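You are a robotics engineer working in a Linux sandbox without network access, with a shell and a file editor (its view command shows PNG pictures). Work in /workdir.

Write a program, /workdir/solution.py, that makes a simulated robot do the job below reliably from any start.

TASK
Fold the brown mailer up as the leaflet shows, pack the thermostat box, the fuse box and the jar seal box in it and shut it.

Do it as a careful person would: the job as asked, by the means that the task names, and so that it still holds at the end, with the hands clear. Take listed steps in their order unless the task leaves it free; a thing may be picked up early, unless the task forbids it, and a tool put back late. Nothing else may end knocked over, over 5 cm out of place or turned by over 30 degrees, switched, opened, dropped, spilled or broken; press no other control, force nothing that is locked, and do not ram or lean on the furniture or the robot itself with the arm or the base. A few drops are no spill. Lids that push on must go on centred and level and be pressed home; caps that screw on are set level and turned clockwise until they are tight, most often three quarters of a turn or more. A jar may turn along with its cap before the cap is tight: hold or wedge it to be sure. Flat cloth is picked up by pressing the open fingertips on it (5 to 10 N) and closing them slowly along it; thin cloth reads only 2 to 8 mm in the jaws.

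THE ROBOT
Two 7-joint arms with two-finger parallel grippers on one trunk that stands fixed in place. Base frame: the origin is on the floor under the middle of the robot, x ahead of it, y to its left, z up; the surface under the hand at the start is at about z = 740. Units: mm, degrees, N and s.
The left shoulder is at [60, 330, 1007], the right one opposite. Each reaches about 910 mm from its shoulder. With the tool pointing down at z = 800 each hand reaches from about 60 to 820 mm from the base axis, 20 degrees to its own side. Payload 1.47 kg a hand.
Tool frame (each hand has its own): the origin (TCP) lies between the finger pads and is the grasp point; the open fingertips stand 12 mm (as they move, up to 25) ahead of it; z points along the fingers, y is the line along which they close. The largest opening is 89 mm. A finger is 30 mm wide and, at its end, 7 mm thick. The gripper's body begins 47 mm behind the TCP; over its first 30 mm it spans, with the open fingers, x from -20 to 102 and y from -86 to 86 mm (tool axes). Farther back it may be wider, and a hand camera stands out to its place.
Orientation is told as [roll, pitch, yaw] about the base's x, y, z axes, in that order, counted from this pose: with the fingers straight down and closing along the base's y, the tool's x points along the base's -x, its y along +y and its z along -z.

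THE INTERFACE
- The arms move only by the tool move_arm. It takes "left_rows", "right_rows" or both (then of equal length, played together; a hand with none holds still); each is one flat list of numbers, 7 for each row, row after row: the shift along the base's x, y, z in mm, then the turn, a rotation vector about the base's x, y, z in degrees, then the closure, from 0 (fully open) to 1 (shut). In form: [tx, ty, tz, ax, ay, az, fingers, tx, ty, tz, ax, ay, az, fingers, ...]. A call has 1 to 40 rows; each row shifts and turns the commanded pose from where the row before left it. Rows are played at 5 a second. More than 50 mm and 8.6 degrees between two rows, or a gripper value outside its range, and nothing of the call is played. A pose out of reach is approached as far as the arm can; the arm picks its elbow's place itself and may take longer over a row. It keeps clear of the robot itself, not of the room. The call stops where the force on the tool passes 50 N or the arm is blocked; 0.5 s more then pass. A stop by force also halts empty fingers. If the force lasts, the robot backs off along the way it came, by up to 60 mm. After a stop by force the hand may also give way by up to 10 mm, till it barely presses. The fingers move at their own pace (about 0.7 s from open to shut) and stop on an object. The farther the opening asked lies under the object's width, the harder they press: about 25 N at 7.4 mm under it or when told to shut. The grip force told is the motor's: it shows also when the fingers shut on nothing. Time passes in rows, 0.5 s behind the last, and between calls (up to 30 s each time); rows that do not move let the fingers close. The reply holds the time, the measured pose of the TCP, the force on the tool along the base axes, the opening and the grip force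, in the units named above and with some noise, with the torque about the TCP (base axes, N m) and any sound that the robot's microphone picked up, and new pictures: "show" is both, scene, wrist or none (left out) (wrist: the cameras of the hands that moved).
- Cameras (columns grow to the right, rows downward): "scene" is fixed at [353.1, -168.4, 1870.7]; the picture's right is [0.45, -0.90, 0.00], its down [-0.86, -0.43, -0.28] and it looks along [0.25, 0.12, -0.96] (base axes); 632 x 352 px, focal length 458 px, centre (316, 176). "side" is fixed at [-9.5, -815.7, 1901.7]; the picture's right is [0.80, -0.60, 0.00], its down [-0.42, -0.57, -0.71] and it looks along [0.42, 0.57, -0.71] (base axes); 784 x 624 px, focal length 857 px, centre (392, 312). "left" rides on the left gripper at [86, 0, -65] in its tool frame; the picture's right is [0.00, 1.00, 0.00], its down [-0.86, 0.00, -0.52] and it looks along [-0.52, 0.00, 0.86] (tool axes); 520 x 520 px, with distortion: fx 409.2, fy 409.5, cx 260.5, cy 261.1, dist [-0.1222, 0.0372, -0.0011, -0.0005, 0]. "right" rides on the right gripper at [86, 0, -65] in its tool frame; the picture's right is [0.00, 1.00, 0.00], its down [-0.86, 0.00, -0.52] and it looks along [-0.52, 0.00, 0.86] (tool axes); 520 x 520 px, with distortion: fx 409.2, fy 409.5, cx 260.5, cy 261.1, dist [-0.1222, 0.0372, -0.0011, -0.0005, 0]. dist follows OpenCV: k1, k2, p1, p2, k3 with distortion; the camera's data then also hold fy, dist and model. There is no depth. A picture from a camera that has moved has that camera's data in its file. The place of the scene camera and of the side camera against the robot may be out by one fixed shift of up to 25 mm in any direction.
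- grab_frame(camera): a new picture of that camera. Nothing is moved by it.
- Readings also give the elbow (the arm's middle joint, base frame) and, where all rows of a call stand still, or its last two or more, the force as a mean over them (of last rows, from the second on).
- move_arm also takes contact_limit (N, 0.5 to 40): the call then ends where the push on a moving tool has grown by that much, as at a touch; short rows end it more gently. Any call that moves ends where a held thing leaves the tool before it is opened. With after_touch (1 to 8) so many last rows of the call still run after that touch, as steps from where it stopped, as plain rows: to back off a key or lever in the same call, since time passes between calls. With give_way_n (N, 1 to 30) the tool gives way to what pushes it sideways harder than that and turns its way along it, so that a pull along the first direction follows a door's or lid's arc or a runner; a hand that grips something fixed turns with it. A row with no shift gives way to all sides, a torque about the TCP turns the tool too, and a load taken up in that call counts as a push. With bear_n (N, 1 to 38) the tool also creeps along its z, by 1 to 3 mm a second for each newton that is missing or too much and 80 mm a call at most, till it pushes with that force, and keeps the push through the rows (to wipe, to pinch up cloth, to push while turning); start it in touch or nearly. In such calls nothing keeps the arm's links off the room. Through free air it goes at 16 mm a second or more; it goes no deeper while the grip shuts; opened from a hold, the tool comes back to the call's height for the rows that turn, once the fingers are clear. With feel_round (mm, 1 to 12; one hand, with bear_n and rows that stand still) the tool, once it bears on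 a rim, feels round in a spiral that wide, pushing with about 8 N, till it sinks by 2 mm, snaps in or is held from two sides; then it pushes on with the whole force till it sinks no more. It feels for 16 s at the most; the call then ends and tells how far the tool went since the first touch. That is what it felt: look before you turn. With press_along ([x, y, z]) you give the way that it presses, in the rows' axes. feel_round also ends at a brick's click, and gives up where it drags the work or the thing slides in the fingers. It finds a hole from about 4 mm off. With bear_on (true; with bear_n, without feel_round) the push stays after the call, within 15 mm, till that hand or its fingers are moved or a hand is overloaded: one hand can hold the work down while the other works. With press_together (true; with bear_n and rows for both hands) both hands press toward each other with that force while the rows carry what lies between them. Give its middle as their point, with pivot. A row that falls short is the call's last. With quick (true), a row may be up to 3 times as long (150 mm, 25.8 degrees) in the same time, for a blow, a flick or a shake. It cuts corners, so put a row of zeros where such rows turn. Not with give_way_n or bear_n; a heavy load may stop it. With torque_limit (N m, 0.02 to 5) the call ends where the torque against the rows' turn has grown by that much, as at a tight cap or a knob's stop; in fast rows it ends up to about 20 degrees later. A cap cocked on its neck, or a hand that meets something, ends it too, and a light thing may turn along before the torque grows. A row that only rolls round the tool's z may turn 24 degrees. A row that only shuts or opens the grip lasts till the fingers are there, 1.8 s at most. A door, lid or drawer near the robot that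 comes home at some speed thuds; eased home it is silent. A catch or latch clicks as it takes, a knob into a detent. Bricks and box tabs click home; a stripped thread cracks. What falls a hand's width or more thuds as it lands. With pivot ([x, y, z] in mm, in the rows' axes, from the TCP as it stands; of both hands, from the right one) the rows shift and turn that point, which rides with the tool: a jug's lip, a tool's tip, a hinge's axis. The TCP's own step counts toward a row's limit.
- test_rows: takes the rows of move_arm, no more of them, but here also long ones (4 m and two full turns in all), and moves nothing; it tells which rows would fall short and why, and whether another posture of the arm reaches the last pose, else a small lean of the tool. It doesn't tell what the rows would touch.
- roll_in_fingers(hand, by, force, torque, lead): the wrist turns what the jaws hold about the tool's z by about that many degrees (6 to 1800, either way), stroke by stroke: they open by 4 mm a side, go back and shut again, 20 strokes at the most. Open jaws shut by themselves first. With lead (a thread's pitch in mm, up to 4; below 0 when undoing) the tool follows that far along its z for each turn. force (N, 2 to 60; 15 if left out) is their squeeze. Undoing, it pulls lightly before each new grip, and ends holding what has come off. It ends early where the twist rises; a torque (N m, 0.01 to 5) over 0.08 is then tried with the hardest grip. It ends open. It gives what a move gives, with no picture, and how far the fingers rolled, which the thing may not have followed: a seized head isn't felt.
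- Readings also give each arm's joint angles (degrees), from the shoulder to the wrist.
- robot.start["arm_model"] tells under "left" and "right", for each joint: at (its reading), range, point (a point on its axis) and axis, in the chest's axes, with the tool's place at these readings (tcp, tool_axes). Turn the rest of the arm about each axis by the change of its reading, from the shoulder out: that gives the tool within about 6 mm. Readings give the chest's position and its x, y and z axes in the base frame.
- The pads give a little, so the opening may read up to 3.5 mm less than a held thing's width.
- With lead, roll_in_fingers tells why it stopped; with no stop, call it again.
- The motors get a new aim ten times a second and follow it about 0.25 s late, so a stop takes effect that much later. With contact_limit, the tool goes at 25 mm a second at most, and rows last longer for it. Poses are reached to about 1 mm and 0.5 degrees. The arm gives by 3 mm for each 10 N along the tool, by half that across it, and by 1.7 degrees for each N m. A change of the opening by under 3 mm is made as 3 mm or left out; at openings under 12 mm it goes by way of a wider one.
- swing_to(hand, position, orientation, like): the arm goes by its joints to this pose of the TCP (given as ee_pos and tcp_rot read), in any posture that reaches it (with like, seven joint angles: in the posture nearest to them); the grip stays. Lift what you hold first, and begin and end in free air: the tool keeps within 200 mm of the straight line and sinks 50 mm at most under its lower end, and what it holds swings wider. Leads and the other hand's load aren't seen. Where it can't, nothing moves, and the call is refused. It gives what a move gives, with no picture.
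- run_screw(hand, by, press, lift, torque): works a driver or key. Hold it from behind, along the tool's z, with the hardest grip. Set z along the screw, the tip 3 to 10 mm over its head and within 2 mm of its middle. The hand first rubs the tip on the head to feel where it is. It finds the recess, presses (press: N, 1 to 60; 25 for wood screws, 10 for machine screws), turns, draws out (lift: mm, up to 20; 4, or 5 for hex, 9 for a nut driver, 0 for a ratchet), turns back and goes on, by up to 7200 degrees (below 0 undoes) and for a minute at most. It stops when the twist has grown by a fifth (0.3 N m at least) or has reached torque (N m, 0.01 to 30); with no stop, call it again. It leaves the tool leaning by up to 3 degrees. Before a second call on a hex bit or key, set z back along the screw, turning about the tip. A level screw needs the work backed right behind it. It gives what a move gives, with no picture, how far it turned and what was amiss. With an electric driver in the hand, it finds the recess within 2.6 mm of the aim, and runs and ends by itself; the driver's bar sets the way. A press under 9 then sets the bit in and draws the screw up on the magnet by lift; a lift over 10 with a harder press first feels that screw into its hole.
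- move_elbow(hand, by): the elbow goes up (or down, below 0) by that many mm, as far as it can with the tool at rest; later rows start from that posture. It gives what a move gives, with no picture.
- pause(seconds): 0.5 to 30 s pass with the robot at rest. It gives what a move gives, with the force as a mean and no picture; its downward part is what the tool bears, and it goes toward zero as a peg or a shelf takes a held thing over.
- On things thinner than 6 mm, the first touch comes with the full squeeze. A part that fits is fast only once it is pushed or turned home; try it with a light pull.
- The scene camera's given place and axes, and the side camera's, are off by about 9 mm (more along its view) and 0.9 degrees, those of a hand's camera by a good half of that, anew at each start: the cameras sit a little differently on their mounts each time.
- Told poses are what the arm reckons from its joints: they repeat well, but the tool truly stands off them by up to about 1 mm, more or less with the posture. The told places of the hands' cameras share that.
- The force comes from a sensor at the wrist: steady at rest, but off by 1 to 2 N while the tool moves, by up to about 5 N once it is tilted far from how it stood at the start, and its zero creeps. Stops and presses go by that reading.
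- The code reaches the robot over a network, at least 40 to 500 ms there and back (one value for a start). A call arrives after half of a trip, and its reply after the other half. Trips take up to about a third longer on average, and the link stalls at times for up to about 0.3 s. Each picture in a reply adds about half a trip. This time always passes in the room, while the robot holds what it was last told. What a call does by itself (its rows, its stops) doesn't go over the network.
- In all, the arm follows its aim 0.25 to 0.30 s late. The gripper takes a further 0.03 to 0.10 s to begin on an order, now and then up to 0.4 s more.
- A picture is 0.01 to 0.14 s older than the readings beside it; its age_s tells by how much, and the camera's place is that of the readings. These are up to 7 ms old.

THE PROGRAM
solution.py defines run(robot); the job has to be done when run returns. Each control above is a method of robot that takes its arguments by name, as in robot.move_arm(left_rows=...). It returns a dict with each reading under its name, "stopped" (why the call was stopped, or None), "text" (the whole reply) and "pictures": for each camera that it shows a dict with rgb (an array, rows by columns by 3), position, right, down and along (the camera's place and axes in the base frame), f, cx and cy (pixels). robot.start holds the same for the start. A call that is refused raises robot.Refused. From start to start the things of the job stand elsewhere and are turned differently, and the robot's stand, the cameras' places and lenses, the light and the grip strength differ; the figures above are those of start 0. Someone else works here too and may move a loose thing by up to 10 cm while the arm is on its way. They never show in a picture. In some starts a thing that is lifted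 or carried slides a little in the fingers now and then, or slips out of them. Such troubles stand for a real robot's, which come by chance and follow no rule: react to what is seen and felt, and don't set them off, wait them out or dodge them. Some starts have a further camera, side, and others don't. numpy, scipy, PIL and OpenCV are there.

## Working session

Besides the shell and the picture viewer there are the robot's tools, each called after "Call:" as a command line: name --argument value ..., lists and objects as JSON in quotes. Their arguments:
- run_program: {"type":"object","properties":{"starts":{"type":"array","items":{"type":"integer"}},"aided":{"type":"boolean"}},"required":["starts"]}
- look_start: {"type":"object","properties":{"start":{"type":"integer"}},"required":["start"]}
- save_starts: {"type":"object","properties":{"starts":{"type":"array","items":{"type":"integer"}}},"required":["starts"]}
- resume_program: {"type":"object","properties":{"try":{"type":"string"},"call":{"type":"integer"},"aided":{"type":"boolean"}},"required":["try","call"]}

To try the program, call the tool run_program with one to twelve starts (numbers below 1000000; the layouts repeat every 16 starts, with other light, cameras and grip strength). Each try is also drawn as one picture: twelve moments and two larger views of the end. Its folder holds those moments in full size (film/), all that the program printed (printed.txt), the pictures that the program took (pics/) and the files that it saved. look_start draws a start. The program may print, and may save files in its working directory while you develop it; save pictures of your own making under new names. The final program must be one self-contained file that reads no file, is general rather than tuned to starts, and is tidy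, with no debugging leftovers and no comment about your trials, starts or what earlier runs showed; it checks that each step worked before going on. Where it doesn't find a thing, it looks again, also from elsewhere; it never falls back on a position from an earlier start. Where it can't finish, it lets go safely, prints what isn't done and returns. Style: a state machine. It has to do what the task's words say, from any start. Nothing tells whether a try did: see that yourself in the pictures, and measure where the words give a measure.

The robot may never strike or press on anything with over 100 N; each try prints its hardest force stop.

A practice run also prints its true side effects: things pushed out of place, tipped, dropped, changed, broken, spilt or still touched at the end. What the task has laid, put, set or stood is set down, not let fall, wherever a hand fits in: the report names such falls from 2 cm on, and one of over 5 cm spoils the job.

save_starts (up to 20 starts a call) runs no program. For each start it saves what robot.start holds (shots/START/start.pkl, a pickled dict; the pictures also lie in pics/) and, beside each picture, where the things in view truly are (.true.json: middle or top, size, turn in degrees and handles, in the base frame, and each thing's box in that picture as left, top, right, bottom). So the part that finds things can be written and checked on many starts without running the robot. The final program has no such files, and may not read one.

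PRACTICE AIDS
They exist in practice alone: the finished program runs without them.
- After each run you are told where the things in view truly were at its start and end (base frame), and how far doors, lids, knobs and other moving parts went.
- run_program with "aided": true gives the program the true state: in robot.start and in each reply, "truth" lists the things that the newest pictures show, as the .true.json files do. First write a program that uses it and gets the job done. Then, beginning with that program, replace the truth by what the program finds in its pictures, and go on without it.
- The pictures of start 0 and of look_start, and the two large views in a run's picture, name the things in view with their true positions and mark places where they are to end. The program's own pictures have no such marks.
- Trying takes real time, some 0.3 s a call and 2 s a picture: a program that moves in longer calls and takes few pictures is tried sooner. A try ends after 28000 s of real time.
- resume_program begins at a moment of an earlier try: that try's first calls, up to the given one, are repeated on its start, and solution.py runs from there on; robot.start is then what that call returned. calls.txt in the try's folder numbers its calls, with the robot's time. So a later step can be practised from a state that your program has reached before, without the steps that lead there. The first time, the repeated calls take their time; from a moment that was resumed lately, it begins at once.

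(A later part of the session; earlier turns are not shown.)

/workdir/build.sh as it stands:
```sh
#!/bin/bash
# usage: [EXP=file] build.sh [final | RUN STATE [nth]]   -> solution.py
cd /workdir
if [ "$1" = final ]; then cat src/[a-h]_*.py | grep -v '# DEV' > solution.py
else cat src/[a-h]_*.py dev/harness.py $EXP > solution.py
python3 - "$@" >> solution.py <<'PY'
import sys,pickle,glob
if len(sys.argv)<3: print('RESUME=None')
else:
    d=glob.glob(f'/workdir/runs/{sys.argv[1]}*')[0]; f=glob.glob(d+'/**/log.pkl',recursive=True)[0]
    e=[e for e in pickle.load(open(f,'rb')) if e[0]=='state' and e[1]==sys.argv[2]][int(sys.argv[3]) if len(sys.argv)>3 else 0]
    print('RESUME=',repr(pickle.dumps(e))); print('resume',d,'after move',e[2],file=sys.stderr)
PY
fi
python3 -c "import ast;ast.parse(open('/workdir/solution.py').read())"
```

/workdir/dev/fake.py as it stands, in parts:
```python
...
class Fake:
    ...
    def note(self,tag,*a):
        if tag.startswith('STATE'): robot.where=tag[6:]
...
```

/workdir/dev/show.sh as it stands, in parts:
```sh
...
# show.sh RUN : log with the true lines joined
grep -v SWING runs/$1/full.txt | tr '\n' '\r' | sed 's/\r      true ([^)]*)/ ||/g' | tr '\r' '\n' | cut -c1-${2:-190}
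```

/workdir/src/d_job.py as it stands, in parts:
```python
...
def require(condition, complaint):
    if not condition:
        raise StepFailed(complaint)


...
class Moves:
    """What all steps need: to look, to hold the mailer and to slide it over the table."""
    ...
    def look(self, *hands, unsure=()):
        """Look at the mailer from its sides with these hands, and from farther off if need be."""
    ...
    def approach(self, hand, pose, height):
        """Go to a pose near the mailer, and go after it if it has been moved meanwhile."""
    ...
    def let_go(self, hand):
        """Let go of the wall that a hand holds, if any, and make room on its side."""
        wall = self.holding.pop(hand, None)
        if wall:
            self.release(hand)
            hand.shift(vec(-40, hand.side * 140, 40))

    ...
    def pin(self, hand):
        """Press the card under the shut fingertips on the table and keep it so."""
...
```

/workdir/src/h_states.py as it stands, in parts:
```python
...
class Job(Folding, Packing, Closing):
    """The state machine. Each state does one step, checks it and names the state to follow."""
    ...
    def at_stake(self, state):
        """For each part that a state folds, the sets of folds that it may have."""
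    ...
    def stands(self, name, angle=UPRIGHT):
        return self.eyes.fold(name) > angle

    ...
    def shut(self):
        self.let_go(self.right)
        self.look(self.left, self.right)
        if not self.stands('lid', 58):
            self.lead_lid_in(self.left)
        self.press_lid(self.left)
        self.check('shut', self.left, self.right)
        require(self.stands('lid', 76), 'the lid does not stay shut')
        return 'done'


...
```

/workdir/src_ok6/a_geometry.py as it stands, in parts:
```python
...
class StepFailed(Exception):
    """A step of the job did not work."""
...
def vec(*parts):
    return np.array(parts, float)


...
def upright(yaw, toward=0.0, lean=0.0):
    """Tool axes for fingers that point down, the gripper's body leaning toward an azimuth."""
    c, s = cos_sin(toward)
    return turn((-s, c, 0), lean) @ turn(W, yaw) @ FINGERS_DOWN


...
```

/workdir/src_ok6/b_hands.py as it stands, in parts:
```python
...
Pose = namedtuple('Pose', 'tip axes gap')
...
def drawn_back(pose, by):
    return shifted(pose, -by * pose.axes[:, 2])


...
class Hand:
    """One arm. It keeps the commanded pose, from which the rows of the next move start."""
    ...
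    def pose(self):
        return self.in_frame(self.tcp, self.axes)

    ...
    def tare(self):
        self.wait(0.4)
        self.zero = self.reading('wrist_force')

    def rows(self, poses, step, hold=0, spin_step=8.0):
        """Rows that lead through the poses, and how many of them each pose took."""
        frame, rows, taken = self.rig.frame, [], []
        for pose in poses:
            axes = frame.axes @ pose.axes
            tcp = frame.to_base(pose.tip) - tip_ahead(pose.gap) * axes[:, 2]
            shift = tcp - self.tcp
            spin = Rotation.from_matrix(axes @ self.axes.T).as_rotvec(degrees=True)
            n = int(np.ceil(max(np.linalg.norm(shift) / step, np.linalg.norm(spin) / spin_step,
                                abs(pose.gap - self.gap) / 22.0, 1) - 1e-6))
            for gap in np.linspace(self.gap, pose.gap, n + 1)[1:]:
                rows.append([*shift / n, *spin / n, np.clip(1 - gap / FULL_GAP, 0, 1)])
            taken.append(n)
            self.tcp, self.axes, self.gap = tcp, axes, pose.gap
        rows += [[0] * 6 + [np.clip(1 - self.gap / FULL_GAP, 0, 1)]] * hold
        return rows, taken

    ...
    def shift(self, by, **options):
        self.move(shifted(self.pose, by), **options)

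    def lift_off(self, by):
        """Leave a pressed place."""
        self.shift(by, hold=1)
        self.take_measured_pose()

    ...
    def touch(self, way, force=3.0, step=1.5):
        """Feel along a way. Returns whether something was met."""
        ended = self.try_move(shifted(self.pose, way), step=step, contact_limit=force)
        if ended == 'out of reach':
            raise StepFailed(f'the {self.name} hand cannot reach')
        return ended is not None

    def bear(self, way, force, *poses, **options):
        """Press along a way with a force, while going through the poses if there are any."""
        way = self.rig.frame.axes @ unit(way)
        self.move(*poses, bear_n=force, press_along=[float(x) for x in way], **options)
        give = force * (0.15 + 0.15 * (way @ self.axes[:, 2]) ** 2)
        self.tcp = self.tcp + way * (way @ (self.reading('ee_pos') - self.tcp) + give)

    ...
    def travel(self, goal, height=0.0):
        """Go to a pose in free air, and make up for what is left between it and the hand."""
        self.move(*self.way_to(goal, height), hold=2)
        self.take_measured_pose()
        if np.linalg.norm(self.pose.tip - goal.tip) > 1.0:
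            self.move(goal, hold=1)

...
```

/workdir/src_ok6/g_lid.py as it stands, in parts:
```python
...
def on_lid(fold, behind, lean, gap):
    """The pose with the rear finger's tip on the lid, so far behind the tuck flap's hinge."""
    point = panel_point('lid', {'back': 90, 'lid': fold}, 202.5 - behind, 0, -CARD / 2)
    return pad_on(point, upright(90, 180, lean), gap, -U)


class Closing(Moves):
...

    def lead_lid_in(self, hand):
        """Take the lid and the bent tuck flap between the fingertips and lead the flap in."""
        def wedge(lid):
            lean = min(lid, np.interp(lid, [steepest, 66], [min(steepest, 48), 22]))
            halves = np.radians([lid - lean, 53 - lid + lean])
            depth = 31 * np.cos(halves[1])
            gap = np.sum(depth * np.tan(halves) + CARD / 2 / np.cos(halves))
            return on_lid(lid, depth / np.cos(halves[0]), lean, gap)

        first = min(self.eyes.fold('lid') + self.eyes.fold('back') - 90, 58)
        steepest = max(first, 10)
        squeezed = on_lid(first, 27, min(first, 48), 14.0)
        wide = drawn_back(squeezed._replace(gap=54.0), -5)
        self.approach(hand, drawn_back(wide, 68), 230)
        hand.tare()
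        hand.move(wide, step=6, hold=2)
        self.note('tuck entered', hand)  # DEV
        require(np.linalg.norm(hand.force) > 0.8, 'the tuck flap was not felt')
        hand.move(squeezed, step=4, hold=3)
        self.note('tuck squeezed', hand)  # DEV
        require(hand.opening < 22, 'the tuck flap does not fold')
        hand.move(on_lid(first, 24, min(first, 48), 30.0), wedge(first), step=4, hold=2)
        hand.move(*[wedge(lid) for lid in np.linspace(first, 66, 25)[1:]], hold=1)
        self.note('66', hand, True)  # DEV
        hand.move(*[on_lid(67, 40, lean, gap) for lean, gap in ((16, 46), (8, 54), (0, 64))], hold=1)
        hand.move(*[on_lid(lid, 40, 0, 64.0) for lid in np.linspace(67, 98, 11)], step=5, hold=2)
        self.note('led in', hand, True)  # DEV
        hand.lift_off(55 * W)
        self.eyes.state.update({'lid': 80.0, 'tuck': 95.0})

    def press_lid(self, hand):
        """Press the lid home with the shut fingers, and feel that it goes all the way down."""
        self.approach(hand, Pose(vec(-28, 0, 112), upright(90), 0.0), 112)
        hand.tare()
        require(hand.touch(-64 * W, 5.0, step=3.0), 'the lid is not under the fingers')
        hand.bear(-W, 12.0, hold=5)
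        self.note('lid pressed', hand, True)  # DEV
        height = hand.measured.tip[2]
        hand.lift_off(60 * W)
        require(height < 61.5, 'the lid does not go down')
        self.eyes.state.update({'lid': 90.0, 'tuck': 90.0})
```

View /tmp/o.png

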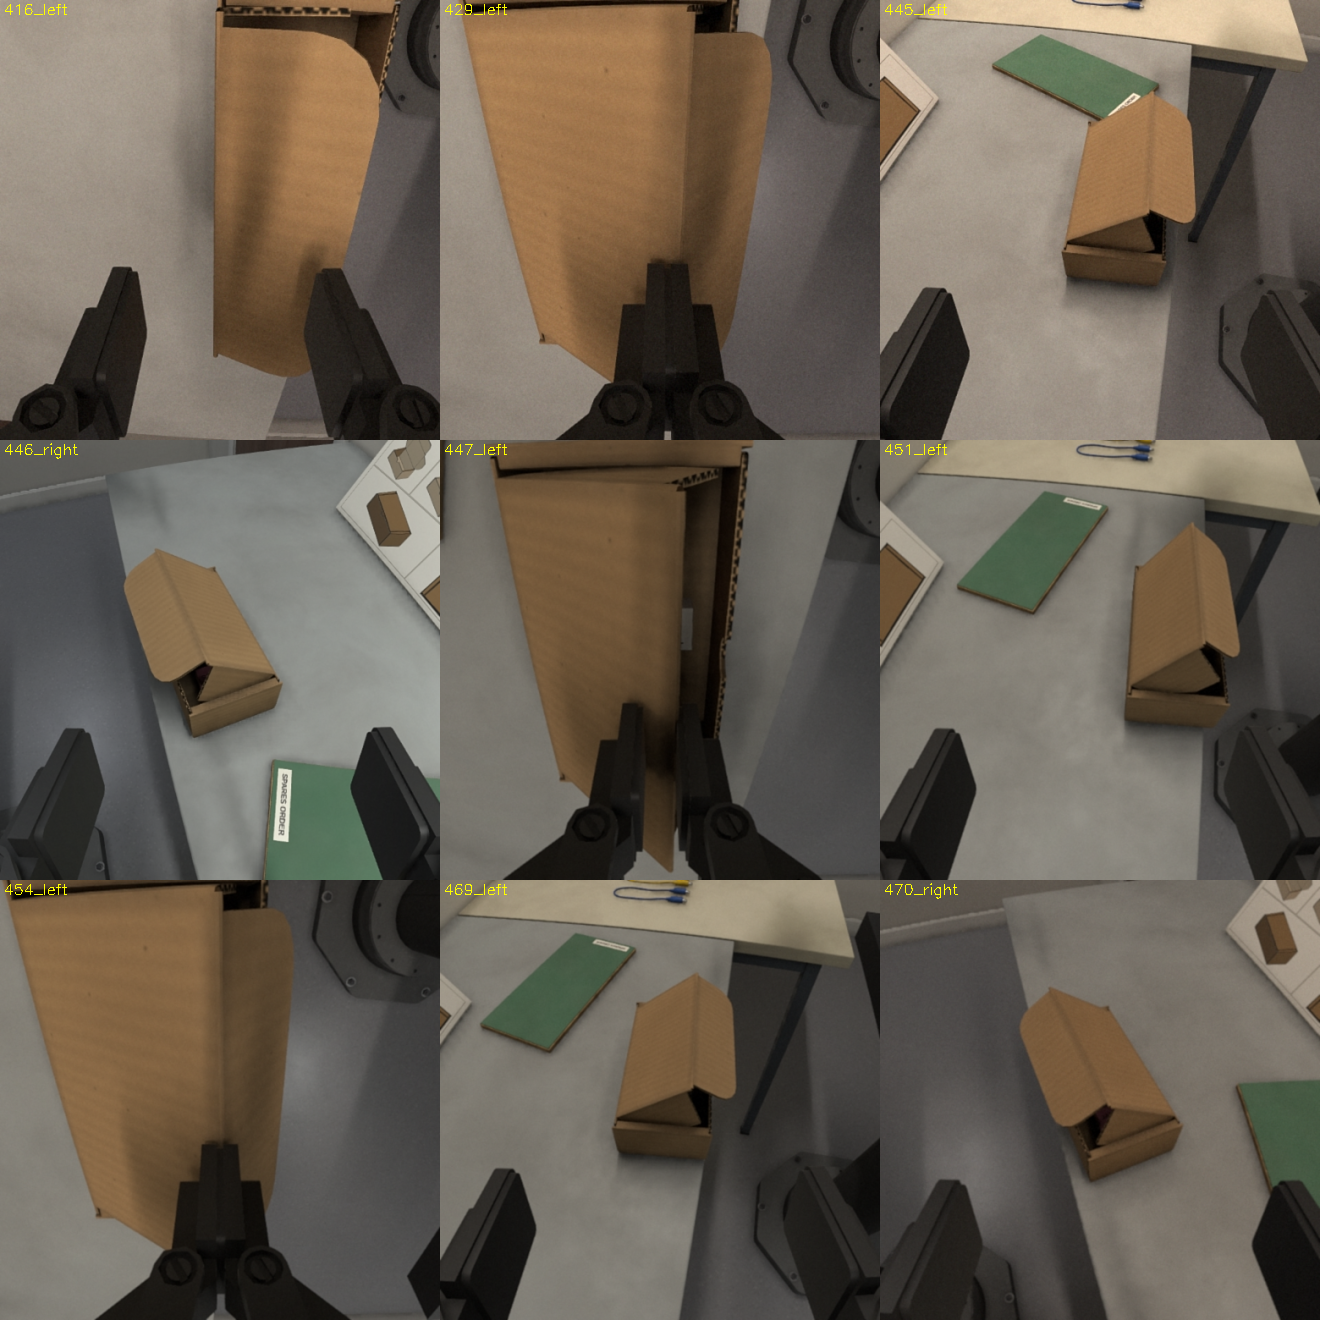

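```bash
cd /workdir && for d in runs/092_start* runs/091_start* runs/086_start*; do echo -n "${d#runs/} "; sed -n '/STATE shut/,$p' $d/full.txt | grep -E -A1 "^(66|led in|lid pressed)" | grep -E "^(66|led in|lid pressed|      true)" | head -6 | sed -E 's/t=[0-9]+ #[0-9]+ l //; s/ +/ /g; s/gap [0-9.]+//; s/^66 \[[^]]*\]/66/; s/true \([^)]*\)//; s/true None//; s/ (e[LR][FB]|[LR][OTI])=[-0-9]+//g' | tr '\n' '|' | cut -c1-230; echo; done | grep 66
```

```text
092_start193 66 F [ 0.6 -0. 3.6]  |led in [-35.9 0.1 57.3] F [1.5 1.6 6.8]  |lid pressed [-27.1 -1.1 57.2] F [-3.9 1.2 12.5]  |
092_start194 66 F [-1.5 -0.6 4.9]  |led in [-36. -0.4 57.7] F [2. 1.1 8.2]  |lid pressed [-27.4 -0. 57.7] F [-4.4 2.2 12.5]  |
092_start200 66 F [-0.6 0.5 3.9]  |led in [-37.6 0.1 55.1] F [0.2 0.7 4.2]  |lid pressed [-27.2 -0.2 63.1] F [-4. 1.2 10.9]  |
092_start201 66 F [-2.3 0.3 5.3]  |led in [-34.3 -0.8 58.6] F [2.1 0.9 9.7]  |lid pressed [-28.1 -0.5 65.6] F [-4. 1.3 10.4]  |66 F [0.3 0.1 1.1]  |led in [-32.5 -0.5 61.2] F [ 4.7 0.3 10.6]  |lid pressed [-27.9 -0.9 65.8] F [-4.2 1. 9.6]  |
092_start204 66 F [ 0. -1. 3.]  |led in [-36. -0.3 57.4] F [1. 1. 6.5]  |lid pressed [-26.3 -0.2 57.1] F [-3.1 1.7 11.7]  |
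092_start205 66 F [-0.7 -0.5 4.2]  |led in [-36.1 -0.3 57.4] F [0.8 0.3 6.5]  |lid pressed [-26.6 -0.2 57.1] F [-3.6 0.4 10.8]  |
091_start100 66 F [ 0.3 -1. 3.3]  |  B=91 F=90 LID=62 TK=116 wL=88 wR=89 |led in [-35.5 0.2 56.6] F [1. 0.8 5.9]  |  B=91 F=89 LID=92 TK=88 wL=89 wR=89 |lid pressed [-26.4 -0.2 56.8] F [-4.2 2. 12.3]  |  B=91 F=89 LID=92 TK=88 wL=89 wR=89 |
091_start101 66 F [-0.4 0.3 3.1]  |  B=91 F=90 LID=63 TK=120 wL=88 wR=90 |led in [-35.6 -0.1 57. ] F [1.4 1.9 6.7]  |  B=91 F=89 LID=92 TK=88 wL=89 wR=90 |lid pressed [-26.8 -1. 57.3] F [-3.2 2. 11.9]  |  B=91 F=89 LID=92 TK=88 wL=89 wR=90 |
091_start105 66 F [-1.1 0.4 4. ]  |  B=91 F=90 LID=64 TK=114 wL=88 wR=89 |led in [-36.1 -1. 56.8] F [0.8 0.3 6.2]  |  B=91 F=89 LID=92 TK=88 wL=89 wR=89 |lid pressed [-26.8 -0.8 56.9] F [-3.3 2.1 12.1]  |  B=91 F=89 LID=92 TK=88 wL=89 wR=89 |
091_start107 66 F [-1. 0.4 5.3]  |  B=91 F=90 LID=60 TK=126 wL=88 wR=88 |led in [-35.3 -0.4 56.7] F [1.7 1.6 7.2]  |  B=91 F=89 LID=92 TK=88 wL=89 wR=89 |lid pressed [-26.7 -1.1 57.2] F [-3.9 1.3 12.6]  |  B=91 F=89 LID=92 TK=88 wL=89 wR=89 |
091_start109 66 F [-1.8 0.3 5.4]  |  B=91 F=90 LID=61 TK=119 wL=88 wR=88 |led in [-35.5 0.2 56.9] F [1.2 0.3 6.5]  |  B=91 F=89 LID=92 TK=88 wL=89 wR=89 |lid pressed [-26.2 -0.5 56.9] F [-3.4 1. 12.3]  |  B=91 F=89 LID=92 TK=88 wL=89 wR=89 |
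091_start99 66 F [-0.3 -0.2 3.5]  |  B=91 F=90 LID=65 TK=109 wL=90 wR=90 |led in [-36.6 0.2 56.5] F [0.6 0.1 5.4]  |  B=91 F=89 LID=92 TK=88 wL=90 wR=90 |lid pressed [-27.4 -0.8 56.7] F [-4.5 0.8 12.3]  |  B=91 F=89 LID=92 TK=88 wL=90 wR=90 |
086_start10 66 F [-0.2 0.2 3. ]  |  B=91 F=90 LID=63 TK=117 wL=89 wR=88|lid pressed [-36.6 -1. 40.4] F [-0.5 -0.4 5.2]  |  B=91 F=89 LID=92 TK=88 wL=89 wR=89|
086_start11 66 F [ 0.1 3.3 21.7]  |  B=91 F=90 LID=22 TK=87 wL=88 wR=89|lid pressed [-30.9 0. 86.7] F [ 2.3 1.4 14.5]  |  B=91 F=90 LID=6 TK=87 wL=87 wR=89|66 F [ 1.4 5. 24.8]  |  B=91 F=90 LID=23 TK=80 wL=87 wR=89|
086_start14 66 F [ 1. -0.5 3. ]  |  B=91 F=90 LID=62 TK=120 wL=88 wR=88|lid pressed [-36.6 -0.3 42.8] F [1. 0.3 5.9]  |  B=91 F=89 LID=92 TK=88 wL=89 wR=89|
086_start15 66 F [-0.5 -1.3 3.5]  |  B=91 F=90 LID=64 TK=109 wL=88 wR=88|lid pressed [-38. -0.4 43.3] F [ 0.6 -2.5 3.8]  |  B=91 F=89 LID=92 TK=88 wL=89 wR=89|
086_start7 66 F [-1.8 -0.8 3.9]  |  B=91 F=90 LID=63 TK=119 wL=88 wR=88|lid pressed [-38. -1.2 40.7] F [-1.1 -0.1 5.6]  |  B=91 F=89 LID=92 TK=90 wL=89 wR=89|lid pressed [-37.2 0.1 40.5] F [ 0.1 -0.2 4.4]  |  B=91 F=89 LID=92 TK=89 wL=89 wR=
086_start9 66 F [-1.4 0.8 5.1]  |  B=91 F=90 LID=61 TK=123 wL=90 wR=88|lid pressed [-37.5 -0.7 45.5] F [1.6 0.3 4.4]  |  B=91 F=89 LID=92 TK=88 wL=90 wR=89|
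```

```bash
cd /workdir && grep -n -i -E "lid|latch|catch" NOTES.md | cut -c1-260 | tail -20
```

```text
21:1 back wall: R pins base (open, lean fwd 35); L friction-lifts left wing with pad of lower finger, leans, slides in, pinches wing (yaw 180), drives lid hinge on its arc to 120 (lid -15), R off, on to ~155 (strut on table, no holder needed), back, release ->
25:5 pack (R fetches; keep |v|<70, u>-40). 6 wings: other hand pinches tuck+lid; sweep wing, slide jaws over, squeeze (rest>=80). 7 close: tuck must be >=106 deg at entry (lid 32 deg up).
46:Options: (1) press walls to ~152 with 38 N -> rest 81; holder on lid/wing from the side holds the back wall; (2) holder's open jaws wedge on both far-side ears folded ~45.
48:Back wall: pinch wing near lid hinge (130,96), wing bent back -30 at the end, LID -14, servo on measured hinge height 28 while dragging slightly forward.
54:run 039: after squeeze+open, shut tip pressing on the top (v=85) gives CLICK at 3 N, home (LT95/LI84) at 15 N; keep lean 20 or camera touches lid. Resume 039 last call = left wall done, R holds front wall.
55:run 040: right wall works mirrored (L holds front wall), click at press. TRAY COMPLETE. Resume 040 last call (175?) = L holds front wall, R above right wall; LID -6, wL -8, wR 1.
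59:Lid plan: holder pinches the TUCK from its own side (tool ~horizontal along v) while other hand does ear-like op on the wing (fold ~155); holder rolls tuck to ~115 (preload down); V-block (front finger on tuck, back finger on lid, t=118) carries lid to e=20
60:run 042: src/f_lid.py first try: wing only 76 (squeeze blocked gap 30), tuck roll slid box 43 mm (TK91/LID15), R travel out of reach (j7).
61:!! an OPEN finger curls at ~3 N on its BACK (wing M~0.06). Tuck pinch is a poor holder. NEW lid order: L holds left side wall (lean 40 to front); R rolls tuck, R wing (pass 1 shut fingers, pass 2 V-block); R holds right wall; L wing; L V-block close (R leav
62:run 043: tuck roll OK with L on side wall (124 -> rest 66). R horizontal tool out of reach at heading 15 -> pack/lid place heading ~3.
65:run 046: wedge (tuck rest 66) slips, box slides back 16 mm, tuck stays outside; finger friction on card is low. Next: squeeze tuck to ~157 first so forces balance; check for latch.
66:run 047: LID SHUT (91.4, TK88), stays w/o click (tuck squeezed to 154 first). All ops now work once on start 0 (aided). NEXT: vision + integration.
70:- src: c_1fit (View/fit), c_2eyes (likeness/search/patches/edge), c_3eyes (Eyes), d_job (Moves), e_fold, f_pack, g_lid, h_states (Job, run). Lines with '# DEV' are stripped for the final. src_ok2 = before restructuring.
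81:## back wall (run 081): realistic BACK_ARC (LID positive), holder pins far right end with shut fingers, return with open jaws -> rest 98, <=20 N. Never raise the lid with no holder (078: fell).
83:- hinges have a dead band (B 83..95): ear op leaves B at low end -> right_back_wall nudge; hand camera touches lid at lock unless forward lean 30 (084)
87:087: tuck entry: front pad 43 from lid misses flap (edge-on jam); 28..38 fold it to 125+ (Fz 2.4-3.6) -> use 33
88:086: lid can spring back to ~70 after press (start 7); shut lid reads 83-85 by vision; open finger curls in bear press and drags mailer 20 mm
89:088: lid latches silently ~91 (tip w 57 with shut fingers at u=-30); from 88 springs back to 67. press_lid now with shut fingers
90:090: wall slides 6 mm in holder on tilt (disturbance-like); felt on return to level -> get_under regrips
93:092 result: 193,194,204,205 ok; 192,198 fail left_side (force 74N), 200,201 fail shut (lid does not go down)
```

```bash
cd /workdir && python3 - <<'E'
import re
p='src/b_hands.py'; s=open(p).read()
old="""            for gap in np.linspace(self.gap, pose.gap, n + 1)[1:]:
                rows.append("""
new="""            gaps = np.linspace(self.gap, pose.gap, n + 1)[1:]
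            if pose.gap == 0:
                # The gripper leaves small changes out: it shuts with its full force after a long one only.
                gaps[:-1] = np.maximum(gaps[:-1], min(self.gap, 9.0))
            for gap in gaps:
                rows.append("""
assert old in s; open(p,'w').write(s.replace(old,new))
E
cat > dev/exp.py <<'E'

VERBOSE=True
_n0=Moves.note
def _n1(self,tag,hand=None,show=False):
    if show or tag.startswith('tuck'): show=('scene','right')
    _n0(self,tag,hand,show)
Moves.note=_n1
def shut(self):
    self.let_go(self.right); self.look(self.left,self.right)
    hand=self.left; mv=hand.move
    def move(*poses,**k):
        if len(poses)==11:
            for a,b in ((0,3),(3,6),(6,9),(9,11)): mv(*poses[a:b],**k); self.note(f'down {b}',hand,True)
        elif len(poses)==3: mv(*poses,**k); self.note('opened',hand,True)
        else: mv(*poses,**k)
    hand.move=move
    self.lead_lid_in(hand); self.note('off',hand,True)
    return 'done'
Job.shut=shut
E
EXP=dev/exp.py ./build.sh 092_start200 shut
```

```text
resume /workdir/runs/092_start200 after move 363
```

Call:
resume_program --try "092_start200" --call 363 --aided true

```text
start 200: the program ran to its end; ended at 882 s after 47 calls; force stops 0; side effects: none; picture: runs/098_start200/film.png
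truly, at the start (base frame, mm): brown mailer middle [583.0, 247.0, 741.0], turned -88.0 degrees; thermostat box middle [773.0, -192.0, 758.0], turned -116.0 degrees; brown mailer inside top [587.0, 248.0, 743.0], turned -88.0 degrees; fuse box middle [701.0, -157.0, 758.0], turned -116.0 degrees; jar seal box middle [629.0, -122.0, 758.0], turned -116.0 degrees; brown mailer front wall middle [505.0, 245.0, 741.0], turned to -0.0 degrees (shut 90.0, open 0.0); brown mailer left front ear middle [503.0, 356.0, 741.0], turned to -0.0 degrees (shut 90.0, open 0.0); brown mailer right front ear middle [510.0, 134.0, 741.0], turned to -0.0 degrees (shut 90.0, open 0.0); spares order board middle [697.0, -155.0, 745.0], turned -116.0 degrees; brown mailer right inner wall middle [589.0, 61.0, 741.0], turned to 0.0 degrees (shut 90.0, open 0.0); brown mailer left outer wall middle [579.0, 370.0, 741.0], turned to -0.0 degrees (shut 90.0, open 0.0); brown mailer right outer wall middle [587.0, 125.0, 741.0], turned to -0.0 degrees (shut 90.0, open 0.0); brown mailer left wall top middle [578.0, 402.0, 741.0], turned to -0.0 degrees (shut 90.0, open 0.0); brown mailer right wall top middle [588.0, 93.0, 741.0], turned to -0.0 degrees (shut 90.0, open 0.0); brown mailer left inner wall middle [577.0, 434.0, 741.0], turned to -0.0 degrees (shut 90.0, open 0.0); brown mailer back wall middle [661.0, 250.0, 741.0], turned to -0.0 degrees (shut 90.0, open 0.0)
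truly, at the end (base frame, mm): brown mailer middle [573.0, 113.0, 741.0], turned -85.0 degrees; thermostat box middle [575.0, 118.0, 751.0], turned -175.0 degrees; brown mailer inside top [577.0, 113.0, 743.0], turned -85.0 degrees; fuse box middle [570.0, 157.0, 751.0], turned -174.0 degrees; jar seal box middle [582.0, 73.0, 751.0], turned -173.0 degrees; brown mailer lid middle [573.0, 113.0, 797.0], turned to 91.3 degrees (shut 90.0, open 0.0); brown mailer front wall middle [524.0, 108.0, 770.0], turned to 89.1 degrees (shut 90.0, open 0.0); brown mailer tuck flap middle [527.0, 109.0, 770.0], turned to 88.3 degrees (shut 90.0, open 0.0); brown mailer right wall top middle [581.0, 23.0, 799.0], turned to 93.0 degrees (shut 90.0, open 0.0); brown mailer left wall top middle [565.0, 203.0, 799.0], turned to 92.3 degrees (shut 90.0, open 0.0); brown mailer right lid wing middle [581.0, 31.0, 776.0], turned to 88.9 degrees (shut 90.0, open 0.0); brown mailer left lid wing middle [567.0, 194.0, 776.0], turned to 89.8 degrees (shut 90.0, open 0.0); brown mailer back wall middle [621.0, 117.0, 771.0], turned to 91.3 degrees (shut 90.0, open 0.0); brown mailer right front ear middle [553.0, 20.0, 769.0], turned to 89.4 degrees (shut 90.0, open 0.0); brown mailer left front ear middle [537.0, 200.0, 769.0], turned to 89.4 degrees (shut 90.0, open 0.0); brown mailer right inner wall middle [580.0, 27.0, 771.0], turned to 86.3 degrees (shut 90.0, open 0.0)
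truly, parts that move: brown mailer front wall turns from 90 (shut) to 0 (open) degrees: -0 at the start, -0 to 148.7 on the way, 89.1 at the end; brown mailer left front ear turns from 90 (shut) to 0 (open) degrees: -0 at the start, -34.1 to 156.1 on the way, 89.4 at the end; brown mailer right front ear turns from 90 (shut) to 0 (open) degrees: -0 at the start, -34.1 to 157 on the way, 89.4 at the end; brown mailer right inner wall turns from 90 (shut) to 0 (open) degrees: 0 at the start, 0 to 109.5 on the way, 86.3 at the end; brown mailer left outer wall turns from 90 (shut) to 0 (open) degrees: -0 at the start, -0 to 90.4 on the way, 89.5 at the end; brown mailer right outer wall turns from 90 (shut) to 0 (open) degrees: -0 at the start, -1.3 to 90.4 on the way, 89.5 at the end; brown mailer left wall top turns from 90 (shut) to 0 (open) degrees: -0 at the start, -0 to 97.2 on the way, 92.3 at the end; brown mailer right wall top turns from 90 (shut) to 0 (open) degrees: -0 at the start, -0.1 to 98.7 on the way, 93 at the end
STATE shut t=822 #363 
    SWING right t=832 [ 11.2 -32.7  -1.3 153.  -12.5  20.1  16.1] -> [ 10.8 -32.9  -0.8 153.2 -12.   20.   16.1] [0.  0.  0.2] None
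    SWING right t=842 [ -15.    -5.     0.9  131.6   71.1   73.4 -123.4] -> [ -12.6   -5.    -1.4  131.6   71.    73.  -123.4] [0.4 0.5 0. ] None
    see p1 slr [568.4 112.6   4.2] err [1.4 0.6 0.2] 0.88 eRF=85/89
    see p4 sl [569.5 111.6   5.1] err [ 2.5 -0.4  1.1] 0.96 eRB=85/89
tuck entered t=856 #381 l [ 42.9   0.3 125.2] F [-1.2 -0.3  3.7] gap 54.4 
      true ([567.0, 112.0, 742.0], 4.0) B=89 F=90 LI=87 LID=7 LT=92 RT=93 TK=134 eLB=89 eRB=89 wL=90 wR=88 
tuck squeezed t=858 #384 l [ 43.5   1.1 127.7] F [ 0.   0.2 -0.7] gap 15.6 
      true ([579.0, 113.0, 744.0], 5.0) B=89 F=90 LI=87 LID=2 LT=92 RT=93 TK=155 eLB=89 eRB=89 wL=90 wR=88 
66 t=867 #388 l [-15.5   0.3  76.9] F [-0.5 -0.5  3.5] gap 36.4 
      true ([578.0, 113.0, 741.0], 5.0) B=91 F=90 LID=64 LT=92 RI=86 RT=93 TK=110 eLF=89 eRF=89 wL=90 wR=88 
opened t=869 #391 l [-32.1   0.4  84.6] F [0.7 0.7 3.1] gap 65.2 
      true ([573.0, 113.0, 741.0], 5.0) B=91 F=90 LID=61 LT=92 RI=86 RT=93 TK=106 eLF=89 eRF=89 wL=90 wR=88 
down 3 t=871 #394 l [-34.5   0.5  78.5] F [-0.5  0.3  3.9] gap 64.8 
      true ([573.0, 113.0, 741.0], 5.0) B=91 F=90 LID=67 LT=92 RI=86 RT=93 TK=105 eLF=89 eRF=89 wL=90 wR=88 
down 6 t=874 #397 l [-36.3   0.7  70.6] F [-0.3  0.3  3.3] gap 64.8 
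      true ([573.0, 113.0, 741.0], 5.0) B=91 F=90 LID=76 LT=92 RI=86 RT=93 TK=101 eLF=89 eRF=89 wL=90 wR=89 
down 9 t=876 #400 l [-37.2   0.6  61.8] F [0.1 0.6 4.2] gap 65.2 
      true ([573.0, 113.0, 741.0], 5.0) B=91 F=89 LID=85 LT=92 RI=86 RT=93 TK=94 eLF=89 eRF=89 wL=90 wR=89 
down 11 t=878 #403 l [-36.5   0.6  55.3] F [-0.1  0.7  4. ] gap 65.2 
      true ([573.0, 113.0, 741.0], 5.0) B=91 F=89 LID=92 LT=92 RI=86 RT=93 TK=88 eLF=89 eRF=89 wL=90 wR=89 
led in t=878 #405 l [-36.5   0.6  55.3] F [-0.1  0.7  4. ] gap 65.2 
      true ([573.0, 113.0, 741.0], 5.0) B=91 F=89 LID=92 LT=92 RI=86 RT=93 TK=88 eLF=89 eRF=89 wL=90 wR=89 
off t=881 #408 l [-37.    0.4 108.9] F [-0.2 -0.3  0. ] gap 64.4 
      true ([573.0, 113.0, 741.0], 5.0) B=91 F=89 LID=91 LT=92 RI=86 RT=93 TK=88 eLF=89 eRF=89 wL=90 wR=89 
The mailer is folded, packed and shut.
```

```bash
cd /workdir && python3 - <<'E'
p='src/g_lid.py'; s=open(p).read()
def rep(a,b):
    global s
    assert a in s,a; s=s.replace(a,b)
rep('def lead_lid_in(self, hand):','def lead_lid_in(self, hand, holder):')
rep("""        self.approach(hand, drawn_back(wide, 68), 230)
""","""        if first > 20:
            # With the lid half down, the push on the flap would slide the mailer away.
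            holder.travel(Pose(vec(20, holder.side * 88, 82), upright(180, holder.side * 90, 45), 0.0), 100)
            self.pin(holder)
        self.approach(hand, drawn_back(wide, 68), 230)
""")
rep("""        hand.move(*[on_lid(67, 40, lean, gap) for lean, gap in ((16, 46), (8, 54), (0, 64))], hold=1)
        hand.move(*[on_lid(lid, 40, 0, 64.0) for lid in np.linspace(67, 98, 11)], step=5, hold=2)
        self.note('led in', hand, True)  # DEV
        hand.lift_off(55 * W)
        self.eyes.state.update({'lid': 80.0, 'tuck': 95.0})
""","""        if first > 20:
            holder.lift_off(vec(0, holder.side * 90, 60))
        hand.move(*[on_lid(67, 40, lean, gap) for lean, gap in ((16, 46), (8, 54), (0, 64))], hold=1)
        hand.move(*[on_lid(67 + 23 * k, 40, -14 * k, 64.0) for k in np.linspace(0, 1, 9)], step=5, hold=1)
        self.note('led in', hand, True)  # DEV
        # An open finger is too weak to press the lid home: the other joins it while it holds the lid down.
        hand.move(*[on_lid(90, 40, -14, gap) for gap in np.linspace(64, 16, 7)], on_lid(90, 40, -8, 0.0),
                  on_lid(90, 40, 0, 0.0), step=4, hold=2)
        self.note('fingers shut', hand, True)  # DEV
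        hand.bear(-W, 22.0, hold=6)
        self.note('borne', hand, True)  # DEV
        hand.lift_off(85 * W)
        self.eyes.state.update({'lid': 88.0, 'tuck': 90.0})
""")
rep("""        self.approach(hand, Pose(vec(-28, 0, 112), upright(90), 0.0), 112)
        hand.tare()
        require(hand.touch(-64 * W, 5.0, step=3.0), 'the lid is not under the fingers')
        hand.bear(-W, 12.0, hold=5)
""","""        self.approach(hand, Pose(vec(-28, 0, 132), upright(90), 0.0), 132)
        hand.tare()
        require(hand.touch(-84 * W, 5.0, step=3.0), 'the lid is not under the fingers')
        hand.bear(-W, 18.0, hold=6)
""")
open(p,'w').write(s)
p='src/h_states.py'; s=open(p).read()
rep("""        if not self.stands('lid', 58):
            self.lead_lid_in(self.left)""","""        if not self.stands('lid', 61):
            self.lead_lid_in(self.left, self.right)""")
open(p,'w').write(s)
E
cat > dev/exp.py <<'E'

VERBOSE=True
E
EXP=dev/exp.py ./build.sh 092_start200 shut
```

```text
resume /workdir/runs/092_start200 after move 363
```

Call:
resume_program --try "092_start200" --call 363 --aided true

```text
start 200: the program ran to its end; ended at 899 s after 43 calls; force stops 0; side effects: none; picture: runs/099_start200/film.png
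truly, at the start (base frame, mm): brown mailer middle [583.0, 247.0, 741.0], turned -88.0 degrees; thermostat box middle [773.0, -192.0, 758.0], turned -116.0 degrees; brown mailer inside top [587.0, 248.0, 743.0], turned -88.0 degrees; fuse box middle [701.0, -157.0, 758.0], turned -116.0 degrees; jar seal box middle [629.0, -122.0, 758.0], turned -116.0 degrees; brown mailer front wall middle [505.0, 245.0, 741.0], turned to -0.0 degrees (shut 90.0, open 0.0); brown mailer left front ear middle [503.0, 356.0, 741.0], turned to -0.0 degrees (shut 90.0, open 0.0); brown mailer right front ear middle [510.0, 134.0, 741.0], turned to -0.0 degrees (shut 90.0, open 0.0); spares order board middle [697.0, -155.0, 745.0], turned -116.0 degrees; brown mailer right inner wall middle [589.0, 61.0, 741.0], turned to 0.0 degrees (shut 90.0, open 0.0); brown mailer left outer wall middle [579.0, 370.0, 741.0], turned to -0.0 degrees (shut 90.0, open 0.0); brown mailer right outer wall middle [587.0, 125.0, 741.0], turned to -0.0 degrees (shut 90.0, open 0.0); brown mailer left wall top middle [578.0, 402.0, 741.0], turned to -0.0 degrees (shut 90.0, open 0.0); brown mailer right wall top middle [588.0, 93.0, 741.0], turned to -0.0 degrees (shut 90.0, open 0.0); brown mailer left inner wall middle [577.0, 434.0, 741.0], turned to -0.0 degrees (shut 90.0, open 0.0); brown mailer back wall middle [661.0, 250.0, 741.0], turned to -0.0 degrees (shut 90.0, open 0.0)
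truly, at the end (base frame, mm): brown mailer middle [575.0, 111.0, 741.0], turned -84.0 degrees; thermostat box middle [578.0, 116.0, 751.0], turned -174.0 degrees; brown mailer inside top [579.0, 111.0, 743.0], turned -84.0 degrees; fuse box middle [573.0, 155.0, 751.0], turned -173.0 degrees; jar seal box middle [585.0, 71.0, 751.0], turned -173.0 degrees; brown mailer right wall top middle [585.0, 21.0, 799.0], turned to 93.0 degrees (shut 90.0, open 0.0); brown mailer left wall top middle [566.0, 200.0, 799.0], turned to 92.3 degrees (shut 90.0, open 0.0); brown mailer right outer wall middle [585.0, 18.0, 771.0], turned to 89.5 degrees (shut 90.0, open 0.0); brown mailer left outer wall middle [566.0, 204.0, 771.0], turned to 89.5 degrees (shut 90.0, open 0.0); brown mailer right lid wing middle [585.0, 29.0, 776.0], turned to 88.9 degrees (shut 90.0, open 0.0); brown mailer left lid wing middle [568.0, 192.0, 776.0], turned to 89.8 degrees (shut 90.0, open 0.0); brown mailer right inner wall middle [584.0, 25.0, 771.0], turned to 86.3 degrees (shut 90.0, open 0.0); brown mailer left inner wall middle [566.0, 196.0, 771.0], turned to 87.0 degrees (shut 90.0, open 0.0); brown mailer lid middle [576.0, 111.0, 797.0], turned to 91.3 degrees (shut 90.0, open 0.0); spares order board middle [697.0, -155.0, 745.0], turned -116.0 degrees; brown mailer front wall middle [526.0, 105.0, 770.0], turned to 89.1 degrees (shut 90.0, open 0.0)
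truly, parts that move: brown mailer front wall turns from 90 (shut) to 0 (open) degrees: -0 at the start, -0 to 89.6 on the way, 89.1 at the end; brown mailer left front ear turns from 90 (shut) to 0 (open) degrees: -0 at the start, -0 to 89.4 on the way, 89.4 at the end; brown mailer right front ear turns from 90 (shut) to 0 (open) degrees: -0 at the start, -0 to 89.4 on the way, 89.4 at the end; brown mailer right inner wall turns from 90 (shut) to 0 (open) degrees: 0 at the start, 0 to 86.3 on the way, 86.3 at the end; brown mailer left outer wall turns from 90 (shut) to 0 (open) degrees: -0 at the start, -0 to 89.5 on the way, 89.5 at the end; brown mailer right outer wall turns from 90 (shut) to 0 (open) degrees: -0 at the start, -0 to 89.6 on the way, 89.5 at the end; brown mailer left wall top turns from 90 (shut) to 0 (open) degrees: -0 at the start, -0 to 92.3 on the way, 92.3 at the end; brown mailer right wall top turns from 90 (shut) to 0 (open) degrees: -0 at the start, -0 to 94.3 on the way, 93 at the end
STATE shut t=822 #363 
    SWING right t=833 [ 11.3 -32.6  -1.3 153.  -12.5  20.1  16.1] -> [ 10.8 -32.9  -0.8 153.4 -12.3  19.7  16.2] [-0.4  0.4 -0.1] None
    SWING right t=843 [ -14.9   -5.     0.9  131.4   70.8   73.  -122.9] -> [ -12.9   -4.8   -1.2  131.3   70.7   73.3 -123. ] [ 0.5 -0.4 -0.1] None
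    see p1 slr [568.6 112.6   4.3] err [1.6 0.6 0.3] 0.89 eRF=85/89 eRB=85/89
    see p4 sl [569.5 111.5   5.2] err [ 2.5 -0.5  1.2] 0.96 eRB=85/89
tuck entered t=856 #381 l [ 43.1  -0.4 123.9] F [-1.2  0.4  3.5] gap 54.4 
tuck squeezed t=858 #382 l [ 43.5   0.3 126.9] F [ 0.2 -0.  -1. ] gap 16.0 
66 t=866 #384 l [-15.8  -1.   76.9] F [-0.8  0.2  3.7] gap 38.4 
      true ([579.0, 113.0, 741.0], 5.0) B=91 F=90 LI=87 LID=64 LT=92 RI=86 RT=93 TK=106 eLF=89 wL=90 wR=88 
led in t=871 #387 l [-35.6  -0.3  71.1] F [1.1 0.3 4.1] gap 65.2 
      true ([573.0, 112.0, 741.0], 5.0) B=91 F=90 LI=87 LID=83 LT=92 RI=86 RT=93 TK=96 eLF=89 wL=90 wR=89 
fingers shut t=876 #389 l [-4.9  0.6 61.3] F [ 0.4 -0.4  1.9] gap 0.0 
      true ([571.0, 112.0, 741.0], 6.0) B=91 F=89 LI=87 LID=86 LT=92 RI=86 RO=90 RT=93 TK=93 wL=90 wR=89 
borne t=878 #391 l [-2.3 -0.6 55.9] F [-5.2  2.9 21.5] gap 0.0 
      true ([573.0, 111.0, 741.0], 6.0) B=91 F=89 LI=87 LID=92 LT=92 RI=86 RO=90 RT=93 TK=88 wL=90 wR=89 
    see p10 sl [574.1 110.6   6.2] err [ 1.1 -1.4  0.2] 0.90 
lid pressed t=893 #400 l [-24.5  -1.8  55.2] F [-4.3  2.  17.6] gap 0.0 
      true ([575.0, 111.0, 741.0], 6.0) B=91 F=89 LI=87 LID=92 LT=92 RI=86 RT=93 TK=88 eRF=89 wL=90 wR=89 
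    see p13 slr [577.1 111.2   6. ] err [2.1 0.2 0. ] 0.96 TK=89 LID=89 eRF=84/89
The mailer is folded, packed and shut.
```

```bash
cd /workdir; cat > dev/exp.py <<'E'

VERBOSE=True
_run=Job.run
def run2(self,state):
    self.look(self.left,self.right,unsure=self.at_stake(state)); _run(self,state)
Job.run=run2
E
EXP=dev/exp.py ./build.sh 092_start200 shut 1
```

```text
resume /workdir/runs/092_start200 after move 402
```

Call:
resume_program --try "092_start200" --call 402 --aided true

```text
start 200: the program ran to its end; ended at 951 s after 22 calls; force stops 0; side effects: none; picture: runs/100_start200/film.png
truly, at the start (base frame, mm): brown mailer middle [583.0, 247.0, 741.0], turned -88.0 degrees; thermostat box middle [773.0, -192.0, 758.0], turned -116.0 degrees; brown mailer inside top [587.0, 248.0, 743.0], turned -88.0 degrees; fuse box middle [701.0, -157.0, 758.0], turned -116.0 degrees; jar seal box middle [629.0, -122.0, 758.0], turned -116.0 degrees; brown mailer front wall middle [505.0, 245.0, 741.0], turned to -0.0 degrees (shut 90.0, open 0.0); brown mailer left front ear middle [503.0, 356.0, 741.0], turned to -0.0 degrees (shut 90.0, open 0.0); brown mailer right front ear middle [510.0, 134.0, 741.0], turned to -0.0 degrees (shut 90.0, open 0.0); spares order board middle [697.0, -155.0, 745.0], turned -116.0 degrees; brown mailer right inner wall middle [589.0, 61.0, 741.0], turned to 0.0 degrees (shut 90.0, open 0.0); brown mailer left outer wall middle [579.0, 370.0, 741.0], turned to -0.0 degrees (shut 90.0, open 0.0); brown mailer right outer wall middle [587.0, 125.0, 741.0], turned to -0.0 degrees (shut 90.0, open 0.0); brown mailer left wall top middle [578.0, 402.0, 741.0], turned to -0.0 degrees (shut 90.0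, open 0.0); brown mailer right wall top middle [588.0, 93.0, 741.0], turned to -0.0 degrees (shut 90.0, open 0.0); brown mailer left inner wall middle [577.0, 434.0, 741.0], turned to -0.0 degrees (shut 90.0, open 0.0); brown mailer back wall middle [661.0, 250.0, 741.0], turned to -0.0 degrees (shut 90.0, open 0.0)
truly, at the end (base frame, mm): brown mailer middle [574.0, 112.0, 741.0], turned -84.0 degrees; thermostat box middle [576.0, 117.0, 751.0], turned -174.0 degrees; brown mailer inside top [578.0, 112.0, 743.0], turned -84.0 degrees; fuse box middle [571.0, 157.0, 751.0], turned -173.0 degrees; jar seal box middle [583.0, 73.0, 751.0], turned -173.0 degrees; brown mailer right wall top middle [582.0, 22.0, 799.0], turned to 93.0 degrees (shut 90.0, open 0.0); brown mailer left wall top middle [565.0, 202.0, 799.0], turned to 92.3 degrees (shut 90.0, open 0.0); brown mailer right outer wall middle [583.0, 19.0, 771.0], turned to 89.5 degrees (shut 90.0, open 0.0); brown mailer right lid wing middle [583.0, 30.0, 776.0], turned to 88.9 degrees (shut 90.0, open 0.0); brown mailer left outer wall middle [565.0, 205.0, 771.0], turned to 89.5 degrees (shut 90.0, open 0.0); brown mailer left lid wing middle [567.0, 194.0, 776.0], turned to 89.8 degrees (shut 90.0, open 0.0); brown mailer right inner wall middle [582.0, 26.0, 771.0], turned to 86.3 degrees (shut 90.0, open 0.0); brown mailer left inner wall middle [565.0, 198.0, 771.0], turned to 87.0 degrees (shut 90.0, open 0.0); brown mailer lid middle [574.0, 112.0, 797.0], turned to 91.3 degrees (shut 90.0, open 0.0); spares order board middle [697.0, -155.0, 745.0], turned -116.0 degrees; brown mailer front wall middle [525.0, 107.0, 770.0], turned to 89.1 degrees (shut 90.0, open 0.0)
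truly, parts that move: brown mailer front wall turns from 90 (shut) to 0 (open) degrees: -0 at the start, -0 to 89.6 on the way, 89.1 at the end; brown mailer left front ear turns from 90 (shut) to 0 (open) degrees: -0 at the start, -0 to -0 on the way, -0 at the end; brown mailer right front ear turns from 90 (shut) to 0 (open) degrees: -0 at the start, -0 to 89.4 on the way, 89.4 at the end; brown mailer right inner wall turns from 90 (shut) to 0 (open) degrees: 0 at the start, 0 to 86.3 on the way, 86.3 at the end; brown mailer left outer wall turns from 90 (shut) to 0 (open) degrees: -0 at the start, -0 to 89.5 on the way, 89.5 at the end; brown mailer right outer wall turns from 90 (shut) to 0 (open) degrees: -0 at the start, -0 to 89.6 on the way, 89.5 at the end; brown mailer left wall top turns from 90 (shut) to 0 (open) degrees: -0 at the start, -0 to 92.3 on the way, 92.3 at the end; brown mailer right wall top turns from 90 (shut) to 0 (open) degrees: -0 at the start, -0 to 94.3 on the way, 93 at the end
    see p1 slr [574.5 113.3   5.6] err [ 1.5  0.3 -0.4] 0.96 TK=95 LID=85/91 eRF=84/89 eRB=85/89
STATE shut t=925 #407 
    see p4 slr [574.4 113.4   5.6] err [ 1.4  0.4 -0.4] 0.96 LID=85/91
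    see p7 sl [573.6 111.9   5.7] err [ 0.6 -1.1 -0.3] 0.90 TK=95/88 LID=84/91 eRF=84/89
lid pressed t=944 #418 l [-26.6  -0.6  55. ] F [-5.9  2.9 17.7] gap 0.0 
      true ([574.0, 112.0, 741.0], 6.0) B=91 F=89 LI=87 LID=92 LT=92 RI=86 RT=93 TK=88 eRF=89 wL=90 wR=89 
    see p10 slr [575.5 112.9   5.6] err [ 1.5  0.9 -0.4] 0.96 TK=89 LID=88 eRF=84/89
The mailer is folded, packed and shut.
```

```bash
cd /workdir && cat > dev/exp.py <<'E'

VERBOSE=True
_b=Hand.bear; N=[0]
def bear(self,way,force,*p,**k):
    N[0]+=1
    if N[0]==1:
        self.shift(-3*W,hold=2); self.lift_off(85*W); raise StepFailed('TEST let go')
    _b(self,way,force,*p,**k)
Hand.bear=bear
E
EXP=dev/exp.py ./build.sh 092_start200 shut
```

```text
resume /workdir/runs/092_start200 after move 363
```

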